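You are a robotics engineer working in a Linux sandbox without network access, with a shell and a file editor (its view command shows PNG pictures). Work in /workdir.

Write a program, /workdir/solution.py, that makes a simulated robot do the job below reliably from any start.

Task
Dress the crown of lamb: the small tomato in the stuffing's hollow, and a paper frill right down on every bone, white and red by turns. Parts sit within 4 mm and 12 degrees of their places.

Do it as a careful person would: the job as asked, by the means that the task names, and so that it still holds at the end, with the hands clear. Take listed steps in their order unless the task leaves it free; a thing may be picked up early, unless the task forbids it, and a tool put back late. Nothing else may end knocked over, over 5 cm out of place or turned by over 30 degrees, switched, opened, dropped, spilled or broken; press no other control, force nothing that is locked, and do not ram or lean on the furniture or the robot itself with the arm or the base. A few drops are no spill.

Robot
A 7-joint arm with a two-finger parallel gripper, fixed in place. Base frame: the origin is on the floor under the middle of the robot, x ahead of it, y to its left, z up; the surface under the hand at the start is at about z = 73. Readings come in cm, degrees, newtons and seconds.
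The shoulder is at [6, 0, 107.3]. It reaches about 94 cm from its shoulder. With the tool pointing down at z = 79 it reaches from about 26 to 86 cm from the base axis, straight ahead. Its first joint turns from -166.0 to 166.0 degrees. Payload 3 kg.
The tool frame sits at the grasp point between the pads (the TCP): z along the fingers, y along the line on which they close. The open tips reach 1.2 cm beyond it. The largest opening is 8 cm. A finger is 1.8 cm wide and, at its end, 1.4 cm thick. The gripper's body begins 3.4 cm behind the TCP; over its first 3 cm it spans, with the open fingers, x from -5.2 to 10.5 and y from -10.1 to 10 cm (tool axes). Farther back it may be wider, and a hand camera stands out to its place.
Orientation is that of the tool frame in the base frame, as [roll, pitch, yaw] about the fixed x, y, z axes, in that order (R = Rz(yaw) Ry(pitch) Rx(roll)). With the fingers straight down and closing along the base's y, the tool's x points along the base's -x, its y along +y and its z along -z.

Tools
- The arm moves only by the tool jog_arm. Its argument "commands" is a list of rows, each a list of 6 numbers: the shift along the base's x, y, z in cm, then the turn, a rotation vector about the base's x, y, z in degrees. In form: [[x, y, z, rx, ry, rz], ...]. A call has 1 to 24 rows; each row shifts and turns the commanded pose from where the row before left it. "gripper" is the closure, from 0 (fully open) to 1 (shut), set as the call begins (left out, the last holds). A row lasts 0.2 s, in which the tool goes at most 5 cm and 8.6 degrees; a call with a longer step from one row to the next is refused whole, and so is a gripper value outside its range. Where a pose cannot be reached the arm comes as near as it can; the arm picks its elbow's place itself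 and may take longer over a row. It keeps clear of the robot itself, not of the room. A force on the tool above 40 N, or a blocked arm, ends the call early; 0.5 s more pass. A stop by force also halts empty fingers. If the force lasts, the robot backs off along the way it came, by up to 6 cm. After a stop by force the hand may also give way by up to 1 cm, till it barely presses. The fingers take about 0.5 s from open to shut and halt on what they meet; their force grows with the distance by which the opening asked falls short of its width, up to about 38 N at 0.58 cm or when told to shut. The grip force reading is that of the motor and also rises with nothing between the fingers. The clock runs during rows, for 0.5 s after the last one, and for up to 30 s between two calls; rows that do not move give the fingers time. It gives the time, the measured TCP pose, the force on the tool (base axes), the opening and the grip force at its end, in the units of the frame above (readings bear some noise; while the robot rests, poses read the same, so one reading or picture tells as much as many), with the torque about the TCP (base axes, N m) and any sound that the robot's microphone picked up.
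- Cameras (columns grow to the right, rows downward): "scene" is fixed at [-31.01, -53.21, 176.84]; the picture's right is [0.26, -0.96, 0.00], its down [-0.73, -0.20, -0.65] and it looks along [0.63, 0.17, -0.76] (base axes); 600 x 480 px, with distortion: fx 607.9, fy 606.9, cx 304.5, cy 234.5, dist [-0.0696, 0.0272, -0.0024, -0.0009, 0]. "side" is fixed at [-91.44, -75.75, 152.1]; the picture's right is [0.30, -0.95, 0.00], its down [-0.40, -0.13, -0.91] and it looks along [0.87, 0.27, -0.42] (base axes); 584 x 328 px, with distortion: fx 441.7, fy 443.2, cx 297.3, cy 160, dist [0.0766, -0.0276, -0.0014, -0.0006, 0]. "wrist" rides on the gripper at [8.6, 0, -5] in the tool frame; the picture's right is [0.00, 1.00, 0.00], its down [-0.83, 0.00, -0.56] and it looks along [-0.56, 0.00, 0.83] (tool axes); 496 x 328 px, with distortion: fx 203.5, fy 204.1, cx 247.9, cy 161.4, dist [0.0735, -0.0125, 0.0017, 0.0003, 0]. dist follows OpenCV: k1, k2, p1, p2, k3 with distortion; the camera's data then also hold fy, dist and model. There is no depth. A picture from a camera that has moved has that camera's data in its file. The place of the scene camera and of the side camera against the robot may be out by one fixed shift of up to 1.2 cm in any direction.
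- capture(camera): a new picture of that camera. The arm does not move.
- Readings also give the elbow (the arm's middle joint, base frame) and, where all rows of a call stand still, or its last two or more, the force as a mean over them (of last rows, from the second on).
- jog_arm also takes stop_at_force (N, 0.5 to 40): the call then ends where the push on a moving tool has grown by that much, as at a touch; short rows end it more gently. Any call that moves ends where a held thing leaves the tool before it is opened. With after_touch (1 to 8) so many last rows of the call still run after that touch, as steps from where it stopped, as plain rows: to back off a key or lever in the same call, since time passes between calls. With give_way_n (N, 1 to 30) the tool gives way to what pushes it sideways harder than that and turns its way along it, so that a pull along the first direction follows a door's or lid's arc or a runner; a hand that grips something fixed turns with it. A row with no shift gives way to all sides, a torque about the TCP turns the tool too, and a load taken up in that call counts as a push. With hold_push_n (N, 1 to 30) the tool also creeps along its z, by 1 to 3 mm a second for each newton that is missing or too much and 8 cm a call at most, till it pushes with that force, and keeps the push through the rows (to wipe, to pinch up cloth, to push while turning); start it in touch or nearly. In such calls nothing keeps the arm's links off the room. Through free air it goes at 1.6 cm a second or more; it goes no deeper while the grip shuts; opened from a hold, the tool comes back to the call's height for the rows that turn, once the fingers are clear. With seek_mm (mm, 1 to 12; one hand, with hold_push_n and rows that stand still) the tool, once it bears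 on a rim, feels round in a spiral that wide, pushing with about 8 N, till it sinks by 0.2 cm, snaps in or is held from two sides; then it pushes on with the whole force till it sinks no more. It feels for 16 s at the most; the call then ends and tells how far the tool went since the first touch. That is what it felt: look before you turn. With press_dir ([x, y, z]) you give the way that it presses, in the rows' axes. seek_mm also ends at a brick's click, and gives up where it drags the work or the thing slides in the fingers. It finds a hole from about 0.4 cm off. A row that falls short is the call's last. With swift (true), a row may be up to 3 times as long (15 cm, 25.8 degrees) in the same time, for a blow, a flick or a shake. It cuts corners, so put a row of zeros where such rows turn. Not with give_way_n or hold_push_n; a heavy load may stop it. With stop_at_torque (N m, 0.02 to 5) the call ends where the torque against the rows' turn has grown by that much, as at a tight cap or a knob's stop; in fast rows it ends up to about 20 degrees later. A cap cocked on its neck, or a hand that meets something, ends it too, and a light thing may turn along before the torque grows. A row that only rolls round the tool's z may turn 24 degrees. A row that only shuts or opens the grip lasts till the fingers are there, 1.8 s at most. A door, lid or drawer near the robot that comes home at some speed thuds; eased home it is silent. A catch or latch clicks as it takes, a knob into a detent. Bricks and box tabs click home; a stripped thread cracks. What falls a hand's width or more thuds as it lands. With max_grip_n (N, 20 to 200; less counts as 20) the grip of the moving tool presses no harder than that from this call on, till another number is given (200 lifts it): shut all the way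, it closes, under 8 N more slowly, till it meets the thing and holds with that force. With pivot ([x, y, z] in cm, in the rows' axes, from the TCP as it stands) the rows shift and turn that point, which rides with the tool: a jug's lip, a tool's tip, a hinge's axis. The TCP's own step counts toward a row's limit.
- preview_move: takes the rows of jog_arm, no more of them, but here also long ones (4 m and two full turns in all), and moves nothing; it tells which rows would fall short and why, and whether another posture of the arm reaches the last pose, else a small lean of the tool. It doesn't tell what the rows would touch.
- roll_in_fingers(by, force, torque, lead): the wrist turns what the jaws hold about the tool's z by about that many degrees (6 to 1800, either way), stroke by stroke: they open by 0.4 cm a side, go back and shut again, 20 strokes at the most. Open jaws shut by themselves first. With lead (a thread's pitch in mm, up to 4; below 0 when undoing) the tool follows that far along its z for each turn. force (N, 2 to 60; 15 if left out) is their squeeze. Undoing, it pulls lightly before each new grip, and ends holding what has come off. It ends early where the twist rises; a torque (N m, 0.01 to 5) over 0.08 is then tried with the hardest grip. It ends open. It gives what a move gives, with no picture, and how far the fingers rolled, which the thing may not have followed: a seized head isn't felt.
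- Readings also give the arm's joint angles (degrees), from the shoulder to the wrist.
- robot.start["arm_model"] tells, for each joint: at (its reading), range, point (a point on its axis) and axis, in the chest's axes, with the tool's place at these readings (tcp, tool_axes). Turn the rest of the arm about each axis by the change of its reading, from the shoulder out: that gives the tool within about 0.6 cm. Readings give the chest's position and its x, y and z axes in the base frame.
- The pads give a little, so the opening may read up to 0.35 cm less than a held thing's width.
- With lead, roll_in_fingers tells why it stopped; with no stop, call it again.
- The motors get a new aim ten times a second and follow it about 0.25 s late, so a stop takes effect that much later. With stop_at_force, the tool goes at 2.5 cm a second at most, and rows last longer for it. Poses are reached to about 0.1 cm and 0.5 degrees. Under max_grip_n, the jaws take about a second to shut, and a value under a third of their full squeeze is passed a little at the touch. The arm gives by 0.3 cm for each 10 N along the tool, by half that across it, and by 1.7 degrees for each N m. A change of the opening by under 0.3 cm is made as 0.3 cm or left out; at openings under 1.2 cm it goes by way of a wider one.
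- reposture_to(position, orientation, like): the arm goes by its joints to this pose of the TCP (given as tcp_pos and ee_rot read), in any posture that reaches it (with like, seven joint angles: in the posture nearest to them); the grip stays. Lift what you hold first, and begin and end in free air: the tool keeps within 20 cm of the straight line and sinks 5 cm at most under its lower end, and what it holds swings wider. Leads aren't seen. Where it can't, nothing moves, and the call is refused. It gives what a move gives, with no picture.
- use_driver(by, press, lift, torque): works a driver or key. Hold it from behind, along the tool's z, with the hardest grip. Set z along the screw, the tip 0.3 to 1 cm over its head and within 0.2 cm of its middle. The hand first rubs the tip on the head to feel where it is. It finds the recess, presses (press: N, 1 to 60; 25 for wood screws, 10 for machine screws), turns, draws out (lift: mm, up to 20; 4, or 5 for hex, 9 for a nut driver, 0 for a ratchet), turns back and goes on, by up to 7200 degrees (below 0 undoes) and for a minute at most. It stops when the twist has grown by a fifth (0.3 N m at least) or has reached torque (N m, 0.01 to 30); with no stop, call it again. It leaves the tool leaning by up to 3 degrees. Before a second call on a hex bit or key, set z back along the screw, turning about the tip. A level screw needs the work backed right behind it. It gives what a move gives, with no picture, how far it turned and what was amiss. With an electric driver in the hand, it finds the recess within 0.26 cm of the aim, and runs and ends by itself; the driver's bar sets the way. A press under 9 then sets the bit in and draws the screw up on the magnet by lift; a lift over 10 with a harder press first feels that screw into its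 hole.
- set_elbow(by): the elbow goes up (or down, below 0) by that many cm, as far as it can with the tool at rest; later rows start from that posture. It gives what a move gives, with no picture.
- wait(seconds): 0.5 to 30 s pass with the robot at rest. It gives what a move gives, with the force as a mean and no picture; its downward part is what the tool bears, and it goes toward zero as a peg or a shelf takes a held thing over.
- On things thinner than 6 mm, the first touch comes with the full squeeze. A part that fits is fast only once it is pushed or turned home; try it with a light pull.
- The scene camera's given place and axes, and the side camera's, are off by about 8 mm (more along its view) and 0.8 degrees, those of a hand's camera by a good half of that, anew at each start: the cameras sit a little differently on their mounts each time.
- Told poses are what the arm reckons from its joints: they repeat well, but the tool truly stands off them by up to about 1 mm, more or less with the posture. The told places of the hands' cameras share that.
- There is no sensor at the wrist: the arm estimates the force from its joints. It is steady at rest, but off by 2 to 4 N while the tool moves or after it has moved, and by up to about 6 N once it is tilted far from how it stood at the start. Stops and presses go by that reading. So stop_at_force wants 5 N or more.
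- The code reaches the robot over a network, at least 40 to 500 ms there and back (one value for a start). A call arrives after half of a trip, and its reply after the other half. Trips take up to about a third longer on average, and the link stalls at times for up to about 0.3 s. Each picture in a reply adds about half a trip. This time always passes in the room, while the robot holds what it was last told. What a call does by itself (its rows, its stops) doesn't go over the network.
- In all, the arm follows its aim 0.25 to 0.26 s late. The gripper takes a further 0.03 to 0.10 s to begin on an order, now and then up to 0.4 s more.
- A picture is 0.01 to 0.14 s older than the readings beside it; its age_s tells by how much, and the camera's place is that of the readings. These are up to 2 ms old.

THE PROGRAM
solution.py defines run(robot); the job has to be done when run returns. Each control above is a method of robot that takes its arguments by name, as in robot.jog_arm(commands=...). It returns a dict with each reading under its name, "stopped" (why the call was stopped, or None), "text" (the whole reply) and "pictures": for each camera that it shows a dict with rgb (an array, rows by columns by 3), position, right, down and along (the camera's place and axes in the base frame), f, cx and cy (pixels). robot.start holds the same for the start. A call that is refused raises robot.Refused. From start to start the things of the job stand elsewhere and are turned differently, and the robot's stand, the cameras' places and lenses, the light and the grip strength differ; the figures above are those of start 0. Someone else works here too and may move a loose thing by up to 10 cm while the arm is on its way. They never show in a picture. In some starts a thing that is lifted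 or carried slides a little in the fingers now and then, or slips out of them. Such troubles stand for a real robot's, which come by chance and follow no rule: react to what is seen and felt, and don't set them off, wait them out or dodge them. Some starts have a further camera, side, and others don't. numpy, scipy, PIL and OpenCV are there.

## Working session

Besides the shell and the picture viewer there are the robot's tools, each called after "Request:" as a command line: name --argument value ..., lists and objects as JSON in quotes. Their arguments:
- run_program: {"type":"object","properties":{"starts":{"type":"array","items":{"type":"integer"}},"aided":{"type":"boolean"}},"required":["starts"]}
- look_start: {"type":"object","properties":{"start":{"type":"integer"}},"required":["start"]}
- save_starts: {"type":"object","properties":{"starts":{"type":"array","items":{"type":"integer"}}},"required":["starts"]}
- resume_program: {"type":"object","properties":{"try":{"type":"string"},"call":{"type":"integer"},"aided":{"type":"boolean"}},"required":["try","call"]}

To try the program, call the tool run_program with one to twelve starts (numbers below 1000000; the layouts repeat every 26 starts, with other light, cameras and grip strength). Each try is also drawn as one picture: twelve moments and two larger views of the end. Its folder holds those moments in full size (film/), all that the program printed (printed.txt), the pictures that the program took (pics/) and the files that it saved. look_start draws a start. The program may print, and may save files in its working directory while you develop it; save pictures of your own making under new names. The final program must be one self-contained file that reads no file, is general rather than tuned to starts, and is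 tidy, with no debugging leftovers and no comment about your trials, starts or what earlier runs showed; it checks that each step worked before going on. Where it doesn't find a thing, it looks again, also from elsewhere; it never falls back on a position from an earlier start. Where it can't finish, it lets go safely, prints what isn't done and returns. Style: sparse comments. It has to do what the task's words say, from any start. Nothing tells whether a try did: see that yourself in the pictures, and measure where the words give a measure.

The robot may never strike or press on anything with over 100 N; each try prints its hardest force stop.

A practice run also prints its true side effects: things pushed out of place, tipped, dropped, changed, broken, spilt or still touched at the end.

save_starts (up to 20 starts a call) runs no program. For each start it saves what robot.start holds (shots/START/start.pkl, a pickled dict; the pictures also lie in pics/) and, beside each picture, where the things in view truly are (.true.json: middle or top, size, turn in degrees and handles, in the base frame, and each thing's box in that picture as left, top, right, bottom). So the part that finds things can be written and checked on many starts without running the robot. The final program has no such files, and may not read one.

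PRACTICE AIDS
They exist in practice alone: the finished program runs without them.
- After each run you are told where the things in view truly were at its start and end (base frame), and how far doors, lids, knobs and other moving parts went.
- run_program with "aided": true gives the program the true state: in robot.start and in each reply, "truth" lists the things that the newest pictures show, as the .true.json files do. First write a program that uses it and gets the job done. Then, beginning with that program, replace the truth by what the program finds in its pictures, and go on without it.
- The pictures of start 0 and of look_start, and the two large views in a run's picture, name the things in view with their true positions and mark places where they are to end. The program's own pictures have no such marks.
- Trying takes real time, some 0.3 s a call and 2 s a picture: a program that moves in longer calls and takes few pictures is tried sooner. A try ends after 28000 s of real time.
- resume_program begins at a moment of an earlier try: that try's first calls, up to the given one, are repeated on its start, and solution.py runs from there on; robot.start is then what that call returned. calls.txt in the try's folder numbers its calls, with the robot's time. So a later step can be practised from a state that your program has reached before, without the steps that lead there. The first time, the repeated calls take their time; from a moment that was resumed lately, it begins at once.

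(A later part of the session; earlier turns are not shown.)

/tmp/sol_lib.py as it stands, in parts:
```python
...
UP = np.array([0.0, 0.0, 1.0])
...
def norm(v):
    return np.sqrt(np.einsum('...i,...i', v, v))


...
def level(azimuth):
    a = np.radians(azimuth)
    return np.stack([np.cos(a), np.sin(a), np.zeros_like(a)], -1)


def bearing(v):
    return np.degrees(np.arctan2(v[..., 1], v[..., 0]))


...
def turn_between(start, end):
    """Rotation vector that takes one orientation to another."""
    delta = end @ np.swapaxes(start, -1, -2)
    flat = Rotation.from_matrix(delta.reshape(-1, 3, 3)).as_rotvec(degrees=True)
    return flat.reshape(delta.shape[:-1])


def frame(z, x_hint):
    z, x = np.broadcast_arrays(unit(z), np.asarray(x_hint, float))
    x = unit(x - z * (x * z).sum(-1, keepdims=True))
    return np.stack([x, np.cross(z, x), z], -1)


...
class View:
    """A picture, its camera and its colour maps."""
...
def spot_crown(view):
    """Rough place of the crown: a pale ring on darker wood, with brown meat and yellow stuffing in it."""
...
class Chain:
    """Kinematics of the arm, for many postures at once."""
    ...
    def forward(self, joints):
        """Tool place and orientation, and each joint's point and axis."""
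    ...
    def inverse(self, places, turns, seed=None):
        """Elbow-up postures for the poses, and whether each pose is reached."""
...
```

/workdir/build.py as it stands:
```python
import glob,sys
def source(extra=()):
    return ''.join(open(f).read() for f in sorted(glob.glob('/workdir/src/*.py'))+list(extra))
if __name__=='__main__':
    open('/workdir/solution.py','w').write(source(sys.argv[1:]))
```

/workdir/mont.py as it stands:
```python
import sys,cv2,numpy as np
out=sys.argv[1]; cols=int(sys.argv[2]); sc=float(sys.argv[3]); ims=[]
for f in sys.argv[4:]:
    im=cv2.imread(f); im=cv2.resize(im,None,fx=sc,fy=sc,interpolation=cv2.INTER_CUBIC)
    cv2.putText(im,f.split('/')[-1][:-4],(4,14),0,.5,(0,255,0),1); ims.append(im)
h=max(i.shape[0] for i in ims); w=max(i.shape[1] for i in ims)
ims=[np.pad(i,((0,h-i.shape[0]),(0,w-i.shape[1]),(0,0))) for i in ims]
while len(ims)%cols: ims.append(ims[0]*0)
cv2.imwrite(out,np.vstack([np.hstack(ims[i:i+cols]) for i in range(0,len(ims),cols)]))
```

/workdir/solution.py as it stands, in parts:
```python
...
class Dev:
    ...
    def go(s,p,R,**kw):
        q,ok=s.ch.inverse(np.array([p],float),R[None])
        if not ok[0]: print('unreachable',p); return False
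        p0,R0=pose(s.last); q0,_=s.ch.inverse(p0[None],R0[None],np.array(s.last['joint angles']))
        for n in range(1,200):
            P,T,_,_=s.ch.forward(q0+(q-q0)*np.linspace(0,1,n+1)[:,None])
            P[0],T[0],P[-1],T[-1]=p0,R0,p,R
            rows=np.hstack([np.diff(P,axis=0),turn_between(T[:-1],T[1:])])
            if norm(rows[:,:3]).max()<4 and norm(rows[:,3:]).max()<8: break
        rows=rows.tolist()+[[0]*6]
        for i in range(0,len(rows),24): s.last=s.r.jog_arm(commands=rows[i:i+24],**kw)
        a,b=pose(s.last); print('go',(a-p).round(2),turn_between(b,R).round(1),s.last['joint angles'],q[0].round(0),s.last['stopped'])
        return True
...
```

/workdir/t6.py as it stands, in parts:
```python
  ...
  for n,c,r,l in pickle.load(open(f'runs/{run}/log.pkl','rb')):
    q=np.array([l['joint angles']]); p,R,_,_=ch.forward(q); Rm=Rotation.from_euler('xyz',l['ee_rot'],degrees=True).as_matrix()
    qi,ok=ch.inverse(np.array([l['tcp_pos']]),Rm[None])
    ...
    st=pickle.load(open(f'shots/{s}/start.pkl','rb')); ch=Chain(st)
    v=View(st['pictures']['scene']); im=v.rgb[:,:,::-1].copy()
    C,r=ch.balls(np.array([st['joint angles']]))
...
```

View /workdir/v/a.png

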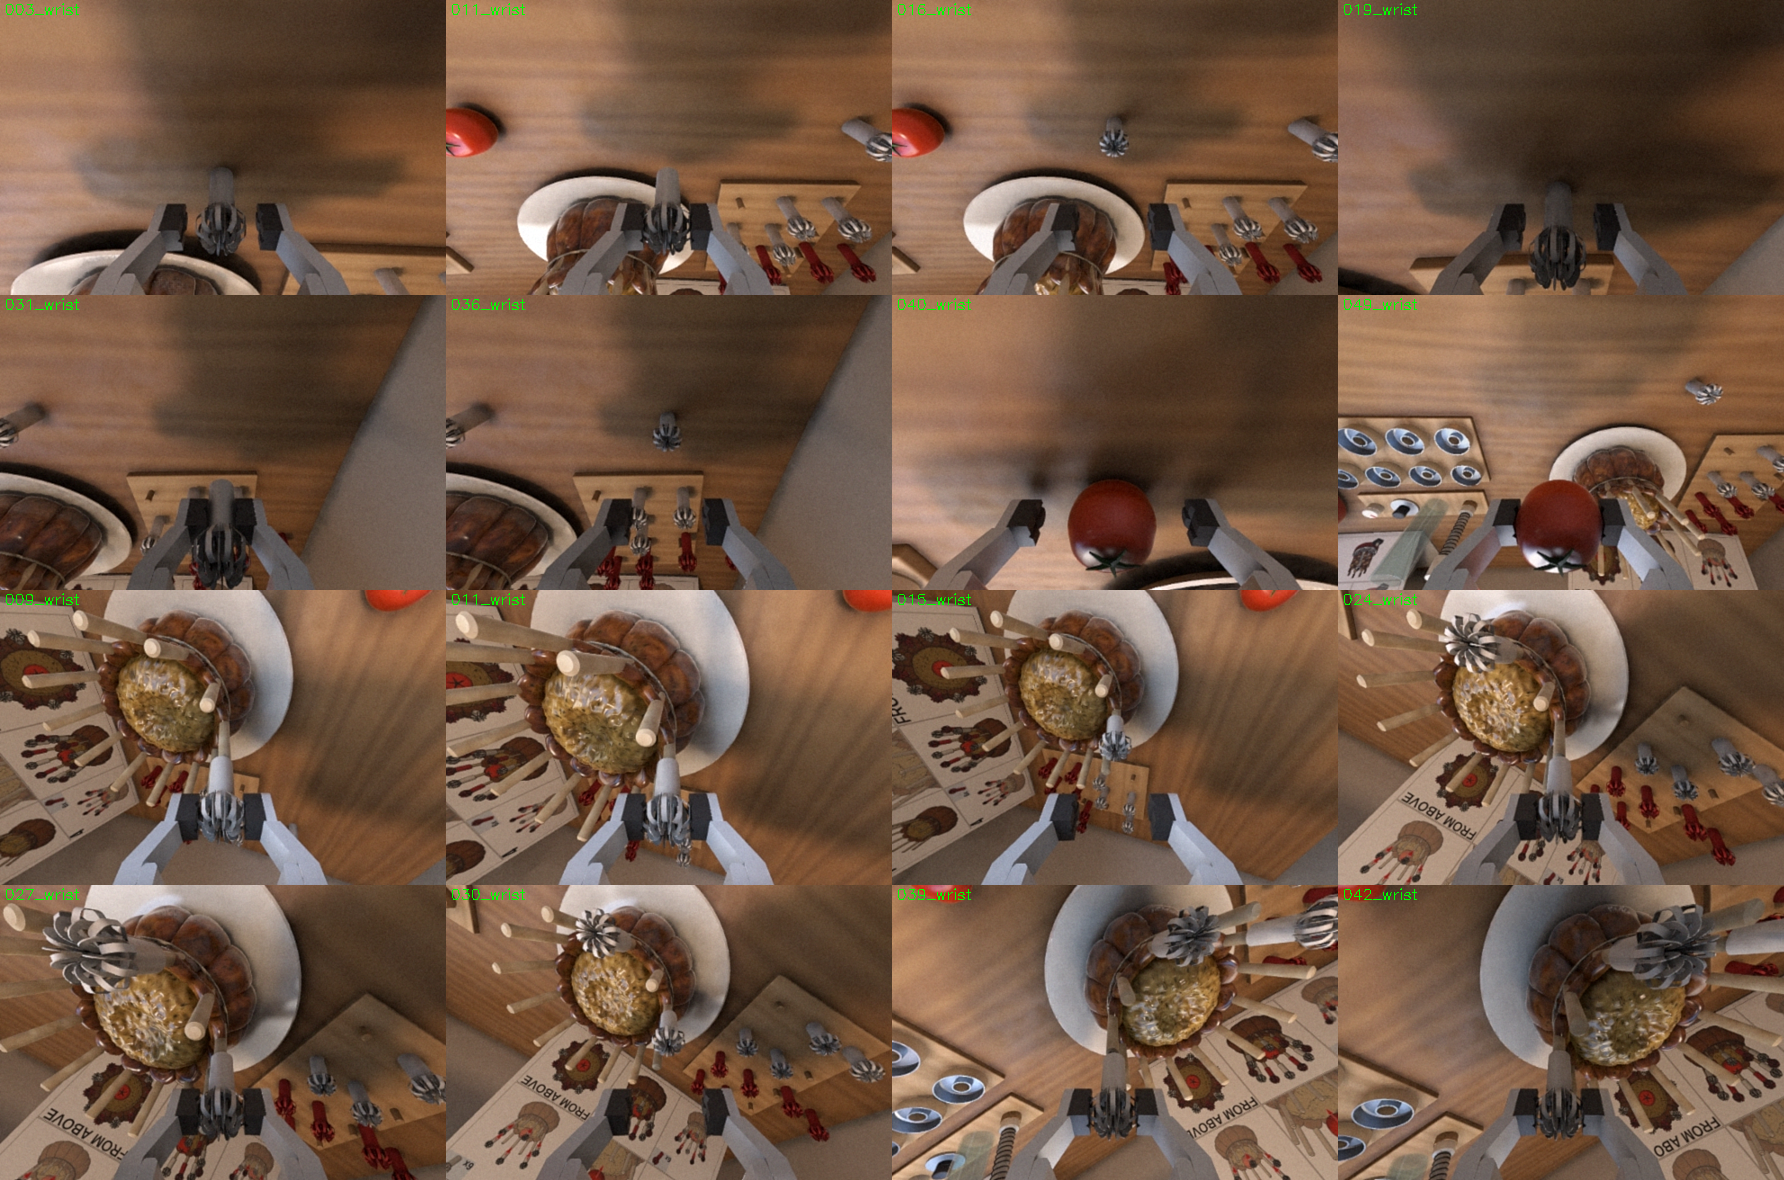

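```bash
cd /workdir && cat > dev/collect.py <<'E'

import pickle
def pose(r): return np.array(r['tcp_pos'],float), Rotation.from_euler('xyz',r['ee_rot'],degrees=True).as_matrix()
class Dev:
    def __init__(s,robot):
        s.r=robot; s.last=robot.start; s.ch=Chain(robot.start); s.log=[]; s.out=open('notes.txt','w')
    def reset(s):
        p0,R0=pose(s.last); q,ok=s.ch.inverse(p0[None],R0[None])
        b=s.last
        try: s.last=s.r.reposture_to(position=s.last['tcp_pos'],orientation=s.last['ee_rot'],like=q[0].tolist())
        except s.r.Refused as e: print('refused',e,file=s.out); return
        print('reset',b['joint angles'],q[0].round(1),s.last['joint angles'],round(s.last['t']-b['t'],1),(pose(s.last)[0]-p0).round(2),file=s.out)
    def go(s,p,R,**kw):
        q,ok=s.ch.inverse(np.array([p],float),R[None])
        if not ok[0]: print('unreachable',p,file=s.out); return False
        p0,R0=pose(s.last); q0,_=s.ch.inverse(p0[None],R0[None])
        for n in range(1,200):
            P,T,_,_=s.ch.forward(q0+(q-q0)*np.linspace(0,1,n+1)[:,None])
            P[0],T[0],P[-1],T[-1]=p0,R0,p,R
            rows=np.hstack([np.diff(P,axis=0),turn_between(T[:-1],T[1:])])
            if norm(rows[:,:3]).max()<4 and norm(rows[:,3:]).max()<8: break
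        rows=rows.tolist()+[[0]*6]
        for i in range(0,len(rows),24): s.last=s.r.jog_arm(commands=rows[i:i+24],**kw)
        a,b=pose(s.last); print('go',(a-p).round(2),turn_between(b,R).round(1),s.last['joint angles'],q[0].round(0),s.last['stopped'],file=s.out)
        if abs(s.last['joint angles'][2])>30: s.reset()
        return True
    def snap(s,name,cam='wrist'):
        r=s.r.capture(camera=cam); s.log.append((name,cam,r,s.last)); return r
def run(robot):
    a=Dev(robot); a.reset()
    C,sc=spot_crown(View(robot.start['pictures']['scene'])); az=bearing(C-a.ch.shoulder)
    a.go(C+32*UP,frame(-UP,-level(az))); r=a.snap('hub')
    c=[t for t in r['truth']+robot.start['truth'] if 'lamb' in t['name']]
    for k,yaw in enumerate((-90,0,90,180)):
        a.go(C+24*UP-level(az+yaw)*0,frame(-UP+.2*level(az+yaw)*(1 if k%2 else -1),-level(az+yaw))); r=a.snap('ring')
        c+=[t for t in r['truth'] if 'lamb' in t['name']]
    c=c[0]; C=np.r_[c['centre'][:2],73]; X=level(c['yaw']+90.); Y=np.cross(UP,X)
    def look(x,y,h,yaw,tilt,name):
        d=level(c['yaw']+90.+yaw); R=frame(-UP-np.tan(np.radians(tilt))*d,-d)
        if a.go(C+x*X+y*Y+h*UP-R@[8.6,0,-5],R): a.snap(name)
    look(8,24,26,180,30,'top'); look(-6,24,26,180,30,'top'); look(-17,17,26,180,20,'top')
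    look(-2,14,26,90,5,'side'); look(-18,24,21,0,0,'low'); look(-8,24,19,0,0,'low')
    look(-10,0,32,0,0,'mid'); look(-16,-16,28,0,-10,'right'); look(-5,-12,30,-90,0,'right')
    a.go(C+30*UP-15*X,frame(-UP,-X)); a.snap('end','scene')
    pickle.dump((robot.start,a.log),open('log.pkl','wb')); a.out.close()
E
python3 build.py dev/collect.py
```

```text
(no output)
```

Request:
run_program --starts '[6,15,22,23,24,25]' --aided true

```text
start 6: the program ran to its end; ended at 56 s after 33 calls; force stops 0; side effects: none; picture: runs/011_start6/film.png
truly, at the start (base frame, cm): paper frill middle [43.1, 18.8, 75.4], turned -123.0 degrees; paper frill middle [69.5, 26.8, 76.4], turned 35.0 degrees; paper frill middle [54.8, 22.0, 76.4], turned 90.0 degrees; paper frill middle [66.4, 22.0, 76.4], turned 90.0 degrees; paper frill middle [52.1, 15.0, 76.4], turned -148.0 degrees; paper frill middle [66.4, 16.4, 76.4], turned 90.0 degrees; paper frill middle [60.6, 27.6, 76.4], turned 90.0 degrees; paper frill middle [68.6, 34.4, 75.4], turned -44.0 degrees; paper frill middle [60.6, 22.0, 76.4], turned 90.0 degrees; paper frill middle [77.7, 19.1, 74.1], turned -69.0 degrees; paper frill middle [60.6, 16.4, 76.4], turned 90.0 degrees; paper frill middle [72.2, 16.4, 76.4], turned 90.0 degrees; small tomato middle [50.0, -21.2, 74.8], turned 14.0 degrees; drip cup middle [53.7, -31.1, 74.8], turned 90.0 degrees; drip cup middle [61.3, -31.1, 74.8], turned 90.0 degrees; drip cup middle [53.7, -38.2, 74.8], turned 90.0 degrees
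truly, at the end (base frame, cm): paper frill middle [43.1, 18.8, 75.4], turned -123.0 degrees; paper frill middle [69.5, 26.8, 76.4], turned 35.0 degrees; paper frill middle [54.8, 22.0, 76.4], turned 90.0 degrees; paper frill middle [66.4, 22.0, 76.4], turned 90.0 degrees; paper frill middle [52.1, 15.0, 76.4], turned -148.0 degrees; paper frill middle [66.4, 16.4, 76.4], turned 90.0 degrees; paper frill middle [60.6, 27.6, 76.4], turned 90.0 degrees; paper frill middle [68.6, 34.4, 75.4], turned -44.0 degrees; paper frill middle [60.6, 22.0, 76.4], turned 90.0 degrees; paper frill middle [77.7, 19.1, 74.1], turned -69.0 degrees; paper frill middle [60.6, 16.4, 76.4], turned 90.0 degrees; paper frill middle [72.2, 16.4, 76.4], turned 90.0 degrees; small tomato middle [50.0, -21.2, 74.8], turned 14.0 degrees; lamb crown roast middle [64.5, -3.0, 80.5], turned -90.0 degrees; serving platter middle [64.5, -3.0, 74.0], turned 90.0 degrees; drip cup middle [53.7, -31.1, 74.8], turned 90.0 degrees

start 15: the program ran to its end; ended at 50 s after 31 calls; force stops 0; side effects: none; picture: runs/011_start15/film.png
truly, at the start (base frame, cm): paper frill middle [54.6, 27.9, 76.4], turned 92.0 degrees; paper frill middle [66.2, 28.4, 76.4], turned 92.0 degrees; paper frill middle [54.8, 22.3, 76.4], turned 92.0 degrees; paper frill middle [66.4, 22.8, 76.4], turned 92.0 degrees; paper frill middle [53.8, 10.9, 74.1], turned 168.0 degrees; paper frill middle [65.3, 17.8, 76.4], turned 48.0 degrees; paper frill middle [60.4, 28.1, 76.4], turned 92.0 degrees; paper frill middle [70.6, 35.4, 75.4], turned -160.0 degrees; paper frill middle [60.6, 22.5, 76.4], turned 92.0 degrees; paper frill middle [72.2, 23.0, 76.4], turned 92.0 degrees; paper frill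 middle [60.8, 16.9, 76.4], turned 92.0 degrees; paper frill middle [72.4, 17.4, 76.4], turned 92.0 degrees; small tomato middle [56.7, -22.7, 74.8], turned 108.0 degrees; lamb crown roast middle [64.5, -3.0, 80.5], turned -90.0 degrees; drip cup middle [53.7, -31.1, 74.8], turned 90.0 degrees; serving platter middle [64.5, -3.0, 74.0], turned 90.0 degrees
truly, at the end (base frame, cm): paper frill middle [54.6, 27.9, 76.4], turned 92.0 degrees; paper frill middle [66.2, 28.4, 76.4], turned 92.0 degrees; paper frill middle [54.8, 22.3, 76.4], turned 92.0 degrees; paper frill middle [66.4, 22.8, 76.4], turned 92.0 degrees; paper frill middle [53.8, 10.9, 74.1], turned 168.0 degrees; paper frill middle [65.3, 17.8, 76.4], turned 48.0 degrees; paper frill middle [60.4, 28.1, 76.4], turned 92.0 degrees; paper frill middle [70.6, 35.4, 75.4], turned -160.0 degrees; paper frill middle [60.6, 22.5, 76.4], turned 92.0 degrees; paper frill middle [72.2, 23.0, 76.4], turned 92.0 degrees; paper frill middle [60.8, 16.9, 76.4], turned 92.0 degrees; paper frill middle [72.4, 17.4, 76.4], turned 92.0 degrees; small tomato middle [56.7, -22.7, 74.8], turned 108.0 degrees; lamb crown roast middle [64.5, -3.0, 80.5], turned -90.0 degrees; serving platter middle [64.5, -3.0, 74.0], turned 90.0 degrees; drip cup middle [53.7, -31.1, 74.8], turned 90.0 degrees

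start 22: the program ran to its end; ended at 42 s after 31 calls; force stops 0; side effects: none; picture: runs/011_start22/film.png
truly, at the start (base frame, cm): paper frill middle [26.3, 65.3, 76.4], turned 135.0 degrees; paper frill middle [34.5, 73.5, 76.4], turned 135.0 degrees; paper frill middle [23.2, 52.9, 75.4], turned 64.0 degrees; paper frill middle [38.5, 69.6, 76.4], turned 135.0 degrees; paper frill middle [35.2, 49.6, 74.1], turned -97.0 degrees; paper frill middle [42.4, 65.6, 76.4], turned 135.0 degrees; paper frill middle [30.4, 69.4, 76.4], turned 135.0 degrees; paper frill middle [26.2, 74.5, 75.4], turned -89.0 degrees; paper frill middle [33.9, 64.3, 76.4], turned -137.0 degrees; paper frill middle [40.9, 73.3, 76.4], turned -91.0 degrees; paper frill middle [40.0, 59.9, 76.4], turned -59.0 degrees; paper frill middle [46.5, 69.7, 76.4], turned 135.0 degrees; small tomato middle [51.1, 26.4, 74.8], turned -87.0 degrees; lamb crown roast middle [54.8, 50.6, 80.5], turned -45.0 degrees
truly, at the end (base frame, cm): paper frill middle [26.3, 65.3, 76.4], turned 135.0 degrees; paper frill middle [34.5, 73.5, 76.4], turned 135.0 degrees; paper frill middle [23.2, 52.9, 75.4], turned 64.0 degrees; paper frill middle [38.5, 69.6, 76.4], turned 135.0 degrees; paper frill middle [35.2, 49.6, 74.1], turned -97.0 degrees; paper frill middle [42.4, 65.6, 76.4], turned 135.0 degrees; paper frill middle [30.4, 69.4, 76.4], turned 135.0 degrees; paper frill middle [26.2, 74.5, 75.4], turned -89.0 degrees; paper frill middle [33.9, 64.3, 76.4], turned -137.0 degrees; paper frill middle [40.9, 73.3, 76.4], turned -91.0 degrees; paper frill middle [40.0, 59.9, 76.4], turned -59.0 degrees; paper frill middle [46.5, 69.7, 76.4], turned 135.0 degrees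; small tomato middle [51.1, 26.4, 74.8], turned -87.0 degrees; lamb crown roast middle [54.8, 50.6, 80.5], turned -45.0 degrees; serving platter middle [54.8, 50.6, 74.0], turned 135.0 degrees; drip cup middle [67.0, 23.0, 74.8], turned 135.0 degrees

start 23: the program ran to its end; ended at 45 s after 32 calls; force stops 0; side effects: none; picture: runs/011_start23/film.png
truly, at the start (base frame, cm): paper frill middle [56.1, 27.7, 76.4], turned 90.0 degrees; paper frill middle [62.9, 35.5, 75.4], turned 67.0 degrees; paper frill middle [56.1, 22.1, 76.4], turned 90.0 degrees; paper frill middle [67.7, 22.2, 76.4], turned 90.0 degrees; paper frill middle [46.5, 6.6, 75.4], turned 44.0 degrees; paper frill middle [68.2, 15.4, 76.4], turned -164.0 degrees; paper frill middle [54.9, 33.9, 75.4], turned -103.0 degrees; paper frill middle [80.0, 32.8, 75.4], turned -170.0 degrees; paper frill middle [61.9, 22.2, 76.4], turned 90.0 degrees; paper frill middle [73.5, 22.2, 76.4], turned 90.0 degrees; paper frill middle [62.1, 11.7, 75.0], turned -2.0 degrees; paper frill middle [73.5, 16.6, 76.4], turned 90.0 degrees; small tomato middle [62.7, -21.3, 74.8], turned 101.0 degrees; lamb crown roast middle [64.5, -3.0, 80.5], turned -90.0 degrees; serving platter middle [64.5, -3.0, 74.0], turned 90.0 degrees
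truly, at the end (base frame, cm): paper frill middle [56.1, 27.7, 76.4], turned 90.0 degrees; paper frill middle [62.9, 35.5, 75.4], turned 67.0 degrees; paper frill middle [56.1, 22.1, 76.4], turned 90.0 degrees; paper frill middle [67.7, 22.2, 76.4], turned 90.0 degrees; paper frill middle [46.5, 6.6, 75.4], turned 44.0 degrees; paper frill middle [68.2, 15.4, 76.4], turned -164.0 degrees; paper frill middle [54.9, 33.9, 75.4], turned -103.0 degrees; paper frill middle [80.0, 32.8, 75.4], turned -170.0 degrees; paper frill middle [61.9, 22.2, 76.4], turned 90.0 degrees; paper frill middle [73.5, 22.2, 76.4], turned 90.0 degrees; paper frill middle [62.1, 11.7, 75.0], turned -2.0 degrees; paper frill middle [73.5, 16.6, 76.4], turned 90.0 degrees; small tomato middle [62.7, -21.3, 74.8], turned 101.0 degrees; lamb crown roast middle [64.5, -3.0, 80.5], turned -90.0 degrees; serving platter middle [64.5, -3.0, 74.0], turned 90.0 degrees; drip cup middle [53.7, -31.1, 74.8], turned 90.0 degrees

start 24: the program ran to its end; ended at 45 s after 32 calls; force stops 0; side effects: none; picture: runs/011_start24/film.png
truly, at the start (base frame, cm): paper frill middle [54.2, 30.9, 76.4], turned 91.0 degrees; paper frill middle [65.8, 31.2, 76.4], turned 91.0 degrees; paper frill middle [54.3, 25.3, 76.4], turned 91.0 degrees; paper frill middle [65.9, 25.6, 76.4], turned 91.0 degrees; paper frill middle [45.6, 16.5, 75.4], turned -5.0 degrees; paper frill middle [66.0, 20.0, 76.4], turned 91.0 degrees; paper frill middle [60.0, 31.1, 76.4], turned 91.0 degrees; paper frill middle [65.6, 39.4, 75.4], turned 138.0 degrees; paper frill middle [60.1, 25.5, 76.4], turned 91.0 degrees; paper frill middle [71.7, 25.8, 76.4], turned 91.0 degrees; paper frill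 middle [60.2, 19.9, 76.4], turned 91.0 degrees; paper frill middle [77.1, 18.6, 74.1], turned -97.0 degrees; small tomato middle [49.8, -18.0, 74.8], turned 17.0 degrees
truly, at the end (base frame, cm): paper frill middle [54.2, 30.9, 76.4], turned 91.0 degrees; paper frill middle [65.8, 31.2, 76.4], turned 91.0 degrees; paper frill middle [54.3, 25.3, 76.4], turned 91.0 degrees; paper frill middle [65.9, 25.6, 76.4], turned 91.0 degrees; paper frill middle [45.6, 16.5, 75.4], turned -5.0 degrees; paper frill middle [66.0, 20.0, 76.4], turned 91.0 degrees; paper frill middle [60.0, 31.1, 76.4], turned 91.0 degrees; paper frill middle [65.6, 39.4, 75.4], turned 138.0 degrees; paper frill middle [60.1, 25.5, 76.4], turned 91.0 degrees; paper frill middle [71.7, 25.8, 76.4], turned 91.0 degrees; paper frill middle [60.2, 19.9, 76.4], turned 91.0 degrees; paper frill middle [77.1, 18.6, 74.1], turned -97.0 degrees; small tomato middle [49.8, -18.0, 74.8], turned 17.0 degrees; lamb crown roast middle [64.5, 2.0, 80.5], turned -90.0 degrees; serving platter middle [64.5, 2.0, 74.0], turned 90.0 degrees; frill board middle [63.0, 25.5, 74.3], turned -89.0 degrees

start 25: the program ran to its end; ended at 46 s after 32 calls; force stops 0; side effects: none; picture: runs/011_start25/film.png
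truly, at the start (base frame, cm): paper frill middle [44.2, 21.4, 75.4], turned 52.0 degrees; paper frill middle [67.5, 34.4, 75.4], turned -150.0 degrees; paper frill middle [55.2, 22.3, 76.4], turned 88.0 degrees; paper frill middle [66.7, 21.8, 76.4], turned 88.0 degrees; paper frill middle [57.9, 10.5, 74.1], turned -40.0 degrees; paper frill middle [66.5, 16.2, 76.4], turned 88.0 degrees; paper frill middle [56.9, 34.9, 75.4], turned 148.0 degrees; paper frill middle [72.9, 34.9, 75.4], turned 130.0 degrees; paper frill middle [60.9, 22.1, 76.4], turned 88.0 degrees; paper frill middle [72.5, 21.6, 76.4], turned 88.0 degrees; paper frill middle [60.7, 16.5, 76.4], turned 88.0 degrees; paper frill middle [72.3, 16.0, 76.4], turned 88.0 degrees; small tomato middle [55.4, -22.7, 74.8], turned 64.0 degrees; frill board middle [63.8, 22.0, 74.3], turned -92.0 degrees; lamb crown roast middle [64.5, -3.0, 80.5], turned -90.0 degrees; serving platter middle [64.5, -3.0, 74.0], turned 90.0 degrees
truly, at the end (base frame, cm): paper frill middle [44.2, 21.4, 75.4], turned 52.0 degrees; paper frill middle [67.5, 34.4, 75.4], turned -150.0 degrees; paper frill middle [55.2, 22.3, 76.4], turned 88.0 degrees; paper frill middle [66.7, 21.8, 76.4], turned 88.0 degrees; paper frill middle [57.9, 10.5, 74.1], turned -40.0 degrees; paper frill middle [66.5, 16.2, 76.4], turned 88.0 degrees; paper frill middle [56.9, 34.9, 75.4], turned 148.0 degrees; paper frill middle [72.9, 34.9, 75.4], turned 130.0 degrees; paper frill middle [60.9, 22.1, 76.4], turned 88.0 degrees; paper frill middle [72.5, 21.6, 76.4], turned 88.0 degrees; paper frill middle [60.7, 16.5, 76.4], turned 88.0 degrees; paper frill middle [72.3, 16.0, 76.4], turned 88.0 degrees; small tomato middle [55.4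, -22.7, 74.8], turned 64.0 degrees; lamb crown roast middle [64.5, -3.0, 80.5], turned -90.0 degrees; serving platter middle [64.5, -3.0, 74.0], turned 90.0 degrees; drip cup middle [53.7, -31.1, 74.8], turned 90.0 degrees
```

```bash
cd /workdir && cut -c1-200 runs/011_start6/notes.txt; grep -h reset runs/011_*/notes.txt; python3 mont.py v/a.png 3 1.2 $(ls runs/011_start23/pics/*_wrist.png | sed -n '7,15p')
```

```text
reset [22.3, -15.4, -49.2, 132.6, -13.5, 58.4, -18.6] [-29.  -10.   -0.  133.    0.   57.1 -29.1] [-29.1, -9.9, 0.0, 132.9, 0.1, 57.1, -29.1] 2.3 [ 0.02 -0.01  0.  ]
go [-0.02  0.04 -0.07] [ 0.  -0.  -0.2] [-14.9, 7.5, 12.6, 112.5, -1.9, 60.2, 1.1] [ -3.   7.  -0. 112.  -0.  60.   0.] None
go [0.03 0.   0.08] [ 0.1 -0.3  0. ] [-10.9, 13.4, 5.8, 116.8, 12.6, 51.4, 79.5] [ -5.  13.   0. 117.  15.  51.  78.] None
go [-0.06 -0.02 -0.03] [-0.2 -0.2  0.1] [-14.1, 9.0, 11.3, 126.7, -2.9, 33.3, 2.1] [ -3.   9.  -0. 127.  -0.  33.   0.] None
go [-0.02 -0.04 -0.01] [-0.1 -0.2 -0.1] [-20.5, 14.3, 21.3, 116.5, -20.7, 52.8, -74.2] [ -0.  13.  -0. 117. -15.  51. -78.] None
go [ 0.08  0.02 -0.03] [ 0.   0.1 -0. ] [-32.9, 21.8, 33.2, 106.8, -12.3, 66.6, -171.5] [  -3.   18.    0.  107.   -0.   66. -180.] None
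reset [-32.9, 21.8, 33.2, 106.8, -12.3, 66.6, -171.5] [  -2.8   18.6    0.   107.    -0.    65.6 -180. ] [-3.8, 18.6, 1.1, 107.0, -0.4, 65.7, -179.6] 1.9 [-0.02  0.02  0.05]
go [-0.01  0.   -0.05] [ 0.3  0.2 -0.1] [22.8, 24.2, -7.4, 121.2, -43.7, 8.0, -121.4] [  15.   24.    0.  120.  -50.   10. -117.] None
go [0.05 0.02 0.02] [-0.1 -0.1  0.2] [42.7, 9.2, -24.9, 141.5, -72.1, 5.8, -90.2] [ 18.   8.   0. 141. -77.   9. -87.] None
go [-0.04  0.04  0.02] [-0.2  0.1 -0.2] [41.5, -15.5, -28.5, 166.3, -57.6, 13.5, -112.7] [  16.  -15.    0.  169.  -39.    9. -126.] None
go [-0.02 -0.01  0.  ] [ 0.1 -0.1  0.1] [45.6, 20.8, -27.2, 114.7, 6.2, 48.6, -74.3] [ 20.  19.  -0. 115.  -6.  48. -66.] None
go [ 0.05 -0.01 -0.05] [0.  0.3 0.1] [61.8, 17.6, -38.0, 130.2, 17.8, 36.9, 10.8] [ 23.  14.  -0. 131.  -0.  36.  23.] None
reset [61.8, 17.6, -38.0, 130.2, 17.8, 36.9, 10.8] [ 23.1  13.7  -0.  130.7  -0.2  35.3  23.4] [23.7, 13.7, -0.5, 130.8, 0.0, 35.3, 23.1] 2.1 [-0.04  0.02  0.  ]
go [ 0.12 -0.06 -0.02] [ 0.1 -0.   0. ] [20.6, 28.7, -1.2, 109.8, 0.8, 41.4, 19.0] [ 20.  29.  -0. 110.  -0.  41.  20.] None
go [-0.06  0.    0.01] [0.  0.1 0. ] [4.8, 8.4, -8.1, 118.9, 1.5, 52.7, -4.1] [ -3.   8.  -0. 119.  -0.  53.  -3.] None
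go [-0.08  0.03 -0.03] [-0.1 -0.1  0.3] [-5.9, 4.1, -14.7, 131.7, 7.9, 35.3, -26.4] [-21.   4.   0. 132.   6.  35. -25.] None
go [0.04 0.03 0.04] [-0.   0.1 -0.2] [-1.8, 13.0, -22.8, 116.9, 6.5, 51.2, 61.6] [-24.  12.  -0. 117.  -0.  51.  66.] None
go [ 0.02  0.   -0.01] [0.  0.1 0.2] [9.2, -16.7, -12.8, 142.9, -4.5, 53.4, -0.3] [ -4. -16.  -0. 143.  -0.  53.  -4.] None
reset [14.0, -13.3, -30.3, 140.7, -8.5, 51.2, -10.2] [-16.7 -11.5  -0.  140.9   0.   50.6 -16.6] [-16.2, -11.5, -0.5, 140.9, -0.1, 50.7, -16.6] 1.7 [ 0.    0.02 -0.02]
reset [53.3, -19.3, 0.8, 132.4, 0.3, 66.8, 53.9] [ 5.410e+01 -1.930e+01  0.000e+00  1.324e+02  1.000e-01  6.680e+01
reset [-0.1, -29.6, 0.2, 142.5, 0.2, 67.1, 0.1] [  0.2 -29.6   0.  142.5  -0.   67.1   0.2] [-0.1, -29.6, 0.2, 142.5, 0.2, 67.1, 0.1] 0.8 [0.   0.   0.01]
reset [11.8, 15.0, -37.2, 116.8, 11.8, 51.5, 58.2] [-23.8  12.1   0.  117.1   0.3  50.6  66. ] [-23.2, 12.1, -0.7, 117.0, 0.4, 50.9, 66.0] 1.8 [-0.03 -0.03 -0.01]
reset [56.0, -31.0, 0.1, 148.9, 0.0, 62.2, 56.1] [ 56.1 -31.    0.  148.9  -0.2  62.2  56.2] [54.6, -31.0, 1.4, 148.9, 0.8, 62.2, 55.4] 0.8 [-0.02  0.01  0.  ]
reset [33.7, 13.2, -34.3, 119.8, 23.9, 52.2, 71.6] [  0.6  10.9   0.  120.4  14.8  50.1  77.7] [1.5, 10.9, -0.9, 120.4, 14.7, 50.1, 77.8] 1.8 [-0.02 -0.02 -0.04]
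reset [24.0, -8.6, 0.0, 132.9, 0.0, 55.7, 24.1] [ 24.1  -8.6   0.  133.   -0.   55.6  24.1] [24.0, -8.6, 0.0, 132.9, 0.0, 55.7, 24.1] 0.8 [0. 0. 0.]
reset [29.0, 10.0, -33.2, 118.7, 6.8, 53.1, -7.5] [-3.000e+00  8.500e+00 -0.000e+00  1.187e+02 -1.000e-01  5.280e+01
reset [22.3, -15.4, -49.2, 132.6, -13.5, 58.4, -18.6] [-29.  -10.   -0.  133.    0.   57.1 -29.1] [-29.1, -9.9, 0.0, 132.9, 0.1, 57.1, -29.1] 2.3 [ 0.02 -0.01  0.  ]
reset [-32.9, 21.8, 33.2, 106.8, -12.3, 66.6, -171.5] [  -2.8   18.6    0.   107.    -0.    65.6 -180. ] [-3.8, 18.6, 1.1, 107.0, -0.4, 65.7, -179.6] 1.9 [-0.02  0.02  0.05]
reset [61.8, 17.6, -38.0, 130.2, 17.8, 36.9, 10.8] [ 23.1  13.7  -0.  130.7  -0.2  35.3  23.4] [23.7, 13.7, -0.5, 130.8, 0.0, 35.3, 23.1] 2.1 [-0.04  0.02  0.  ]
```

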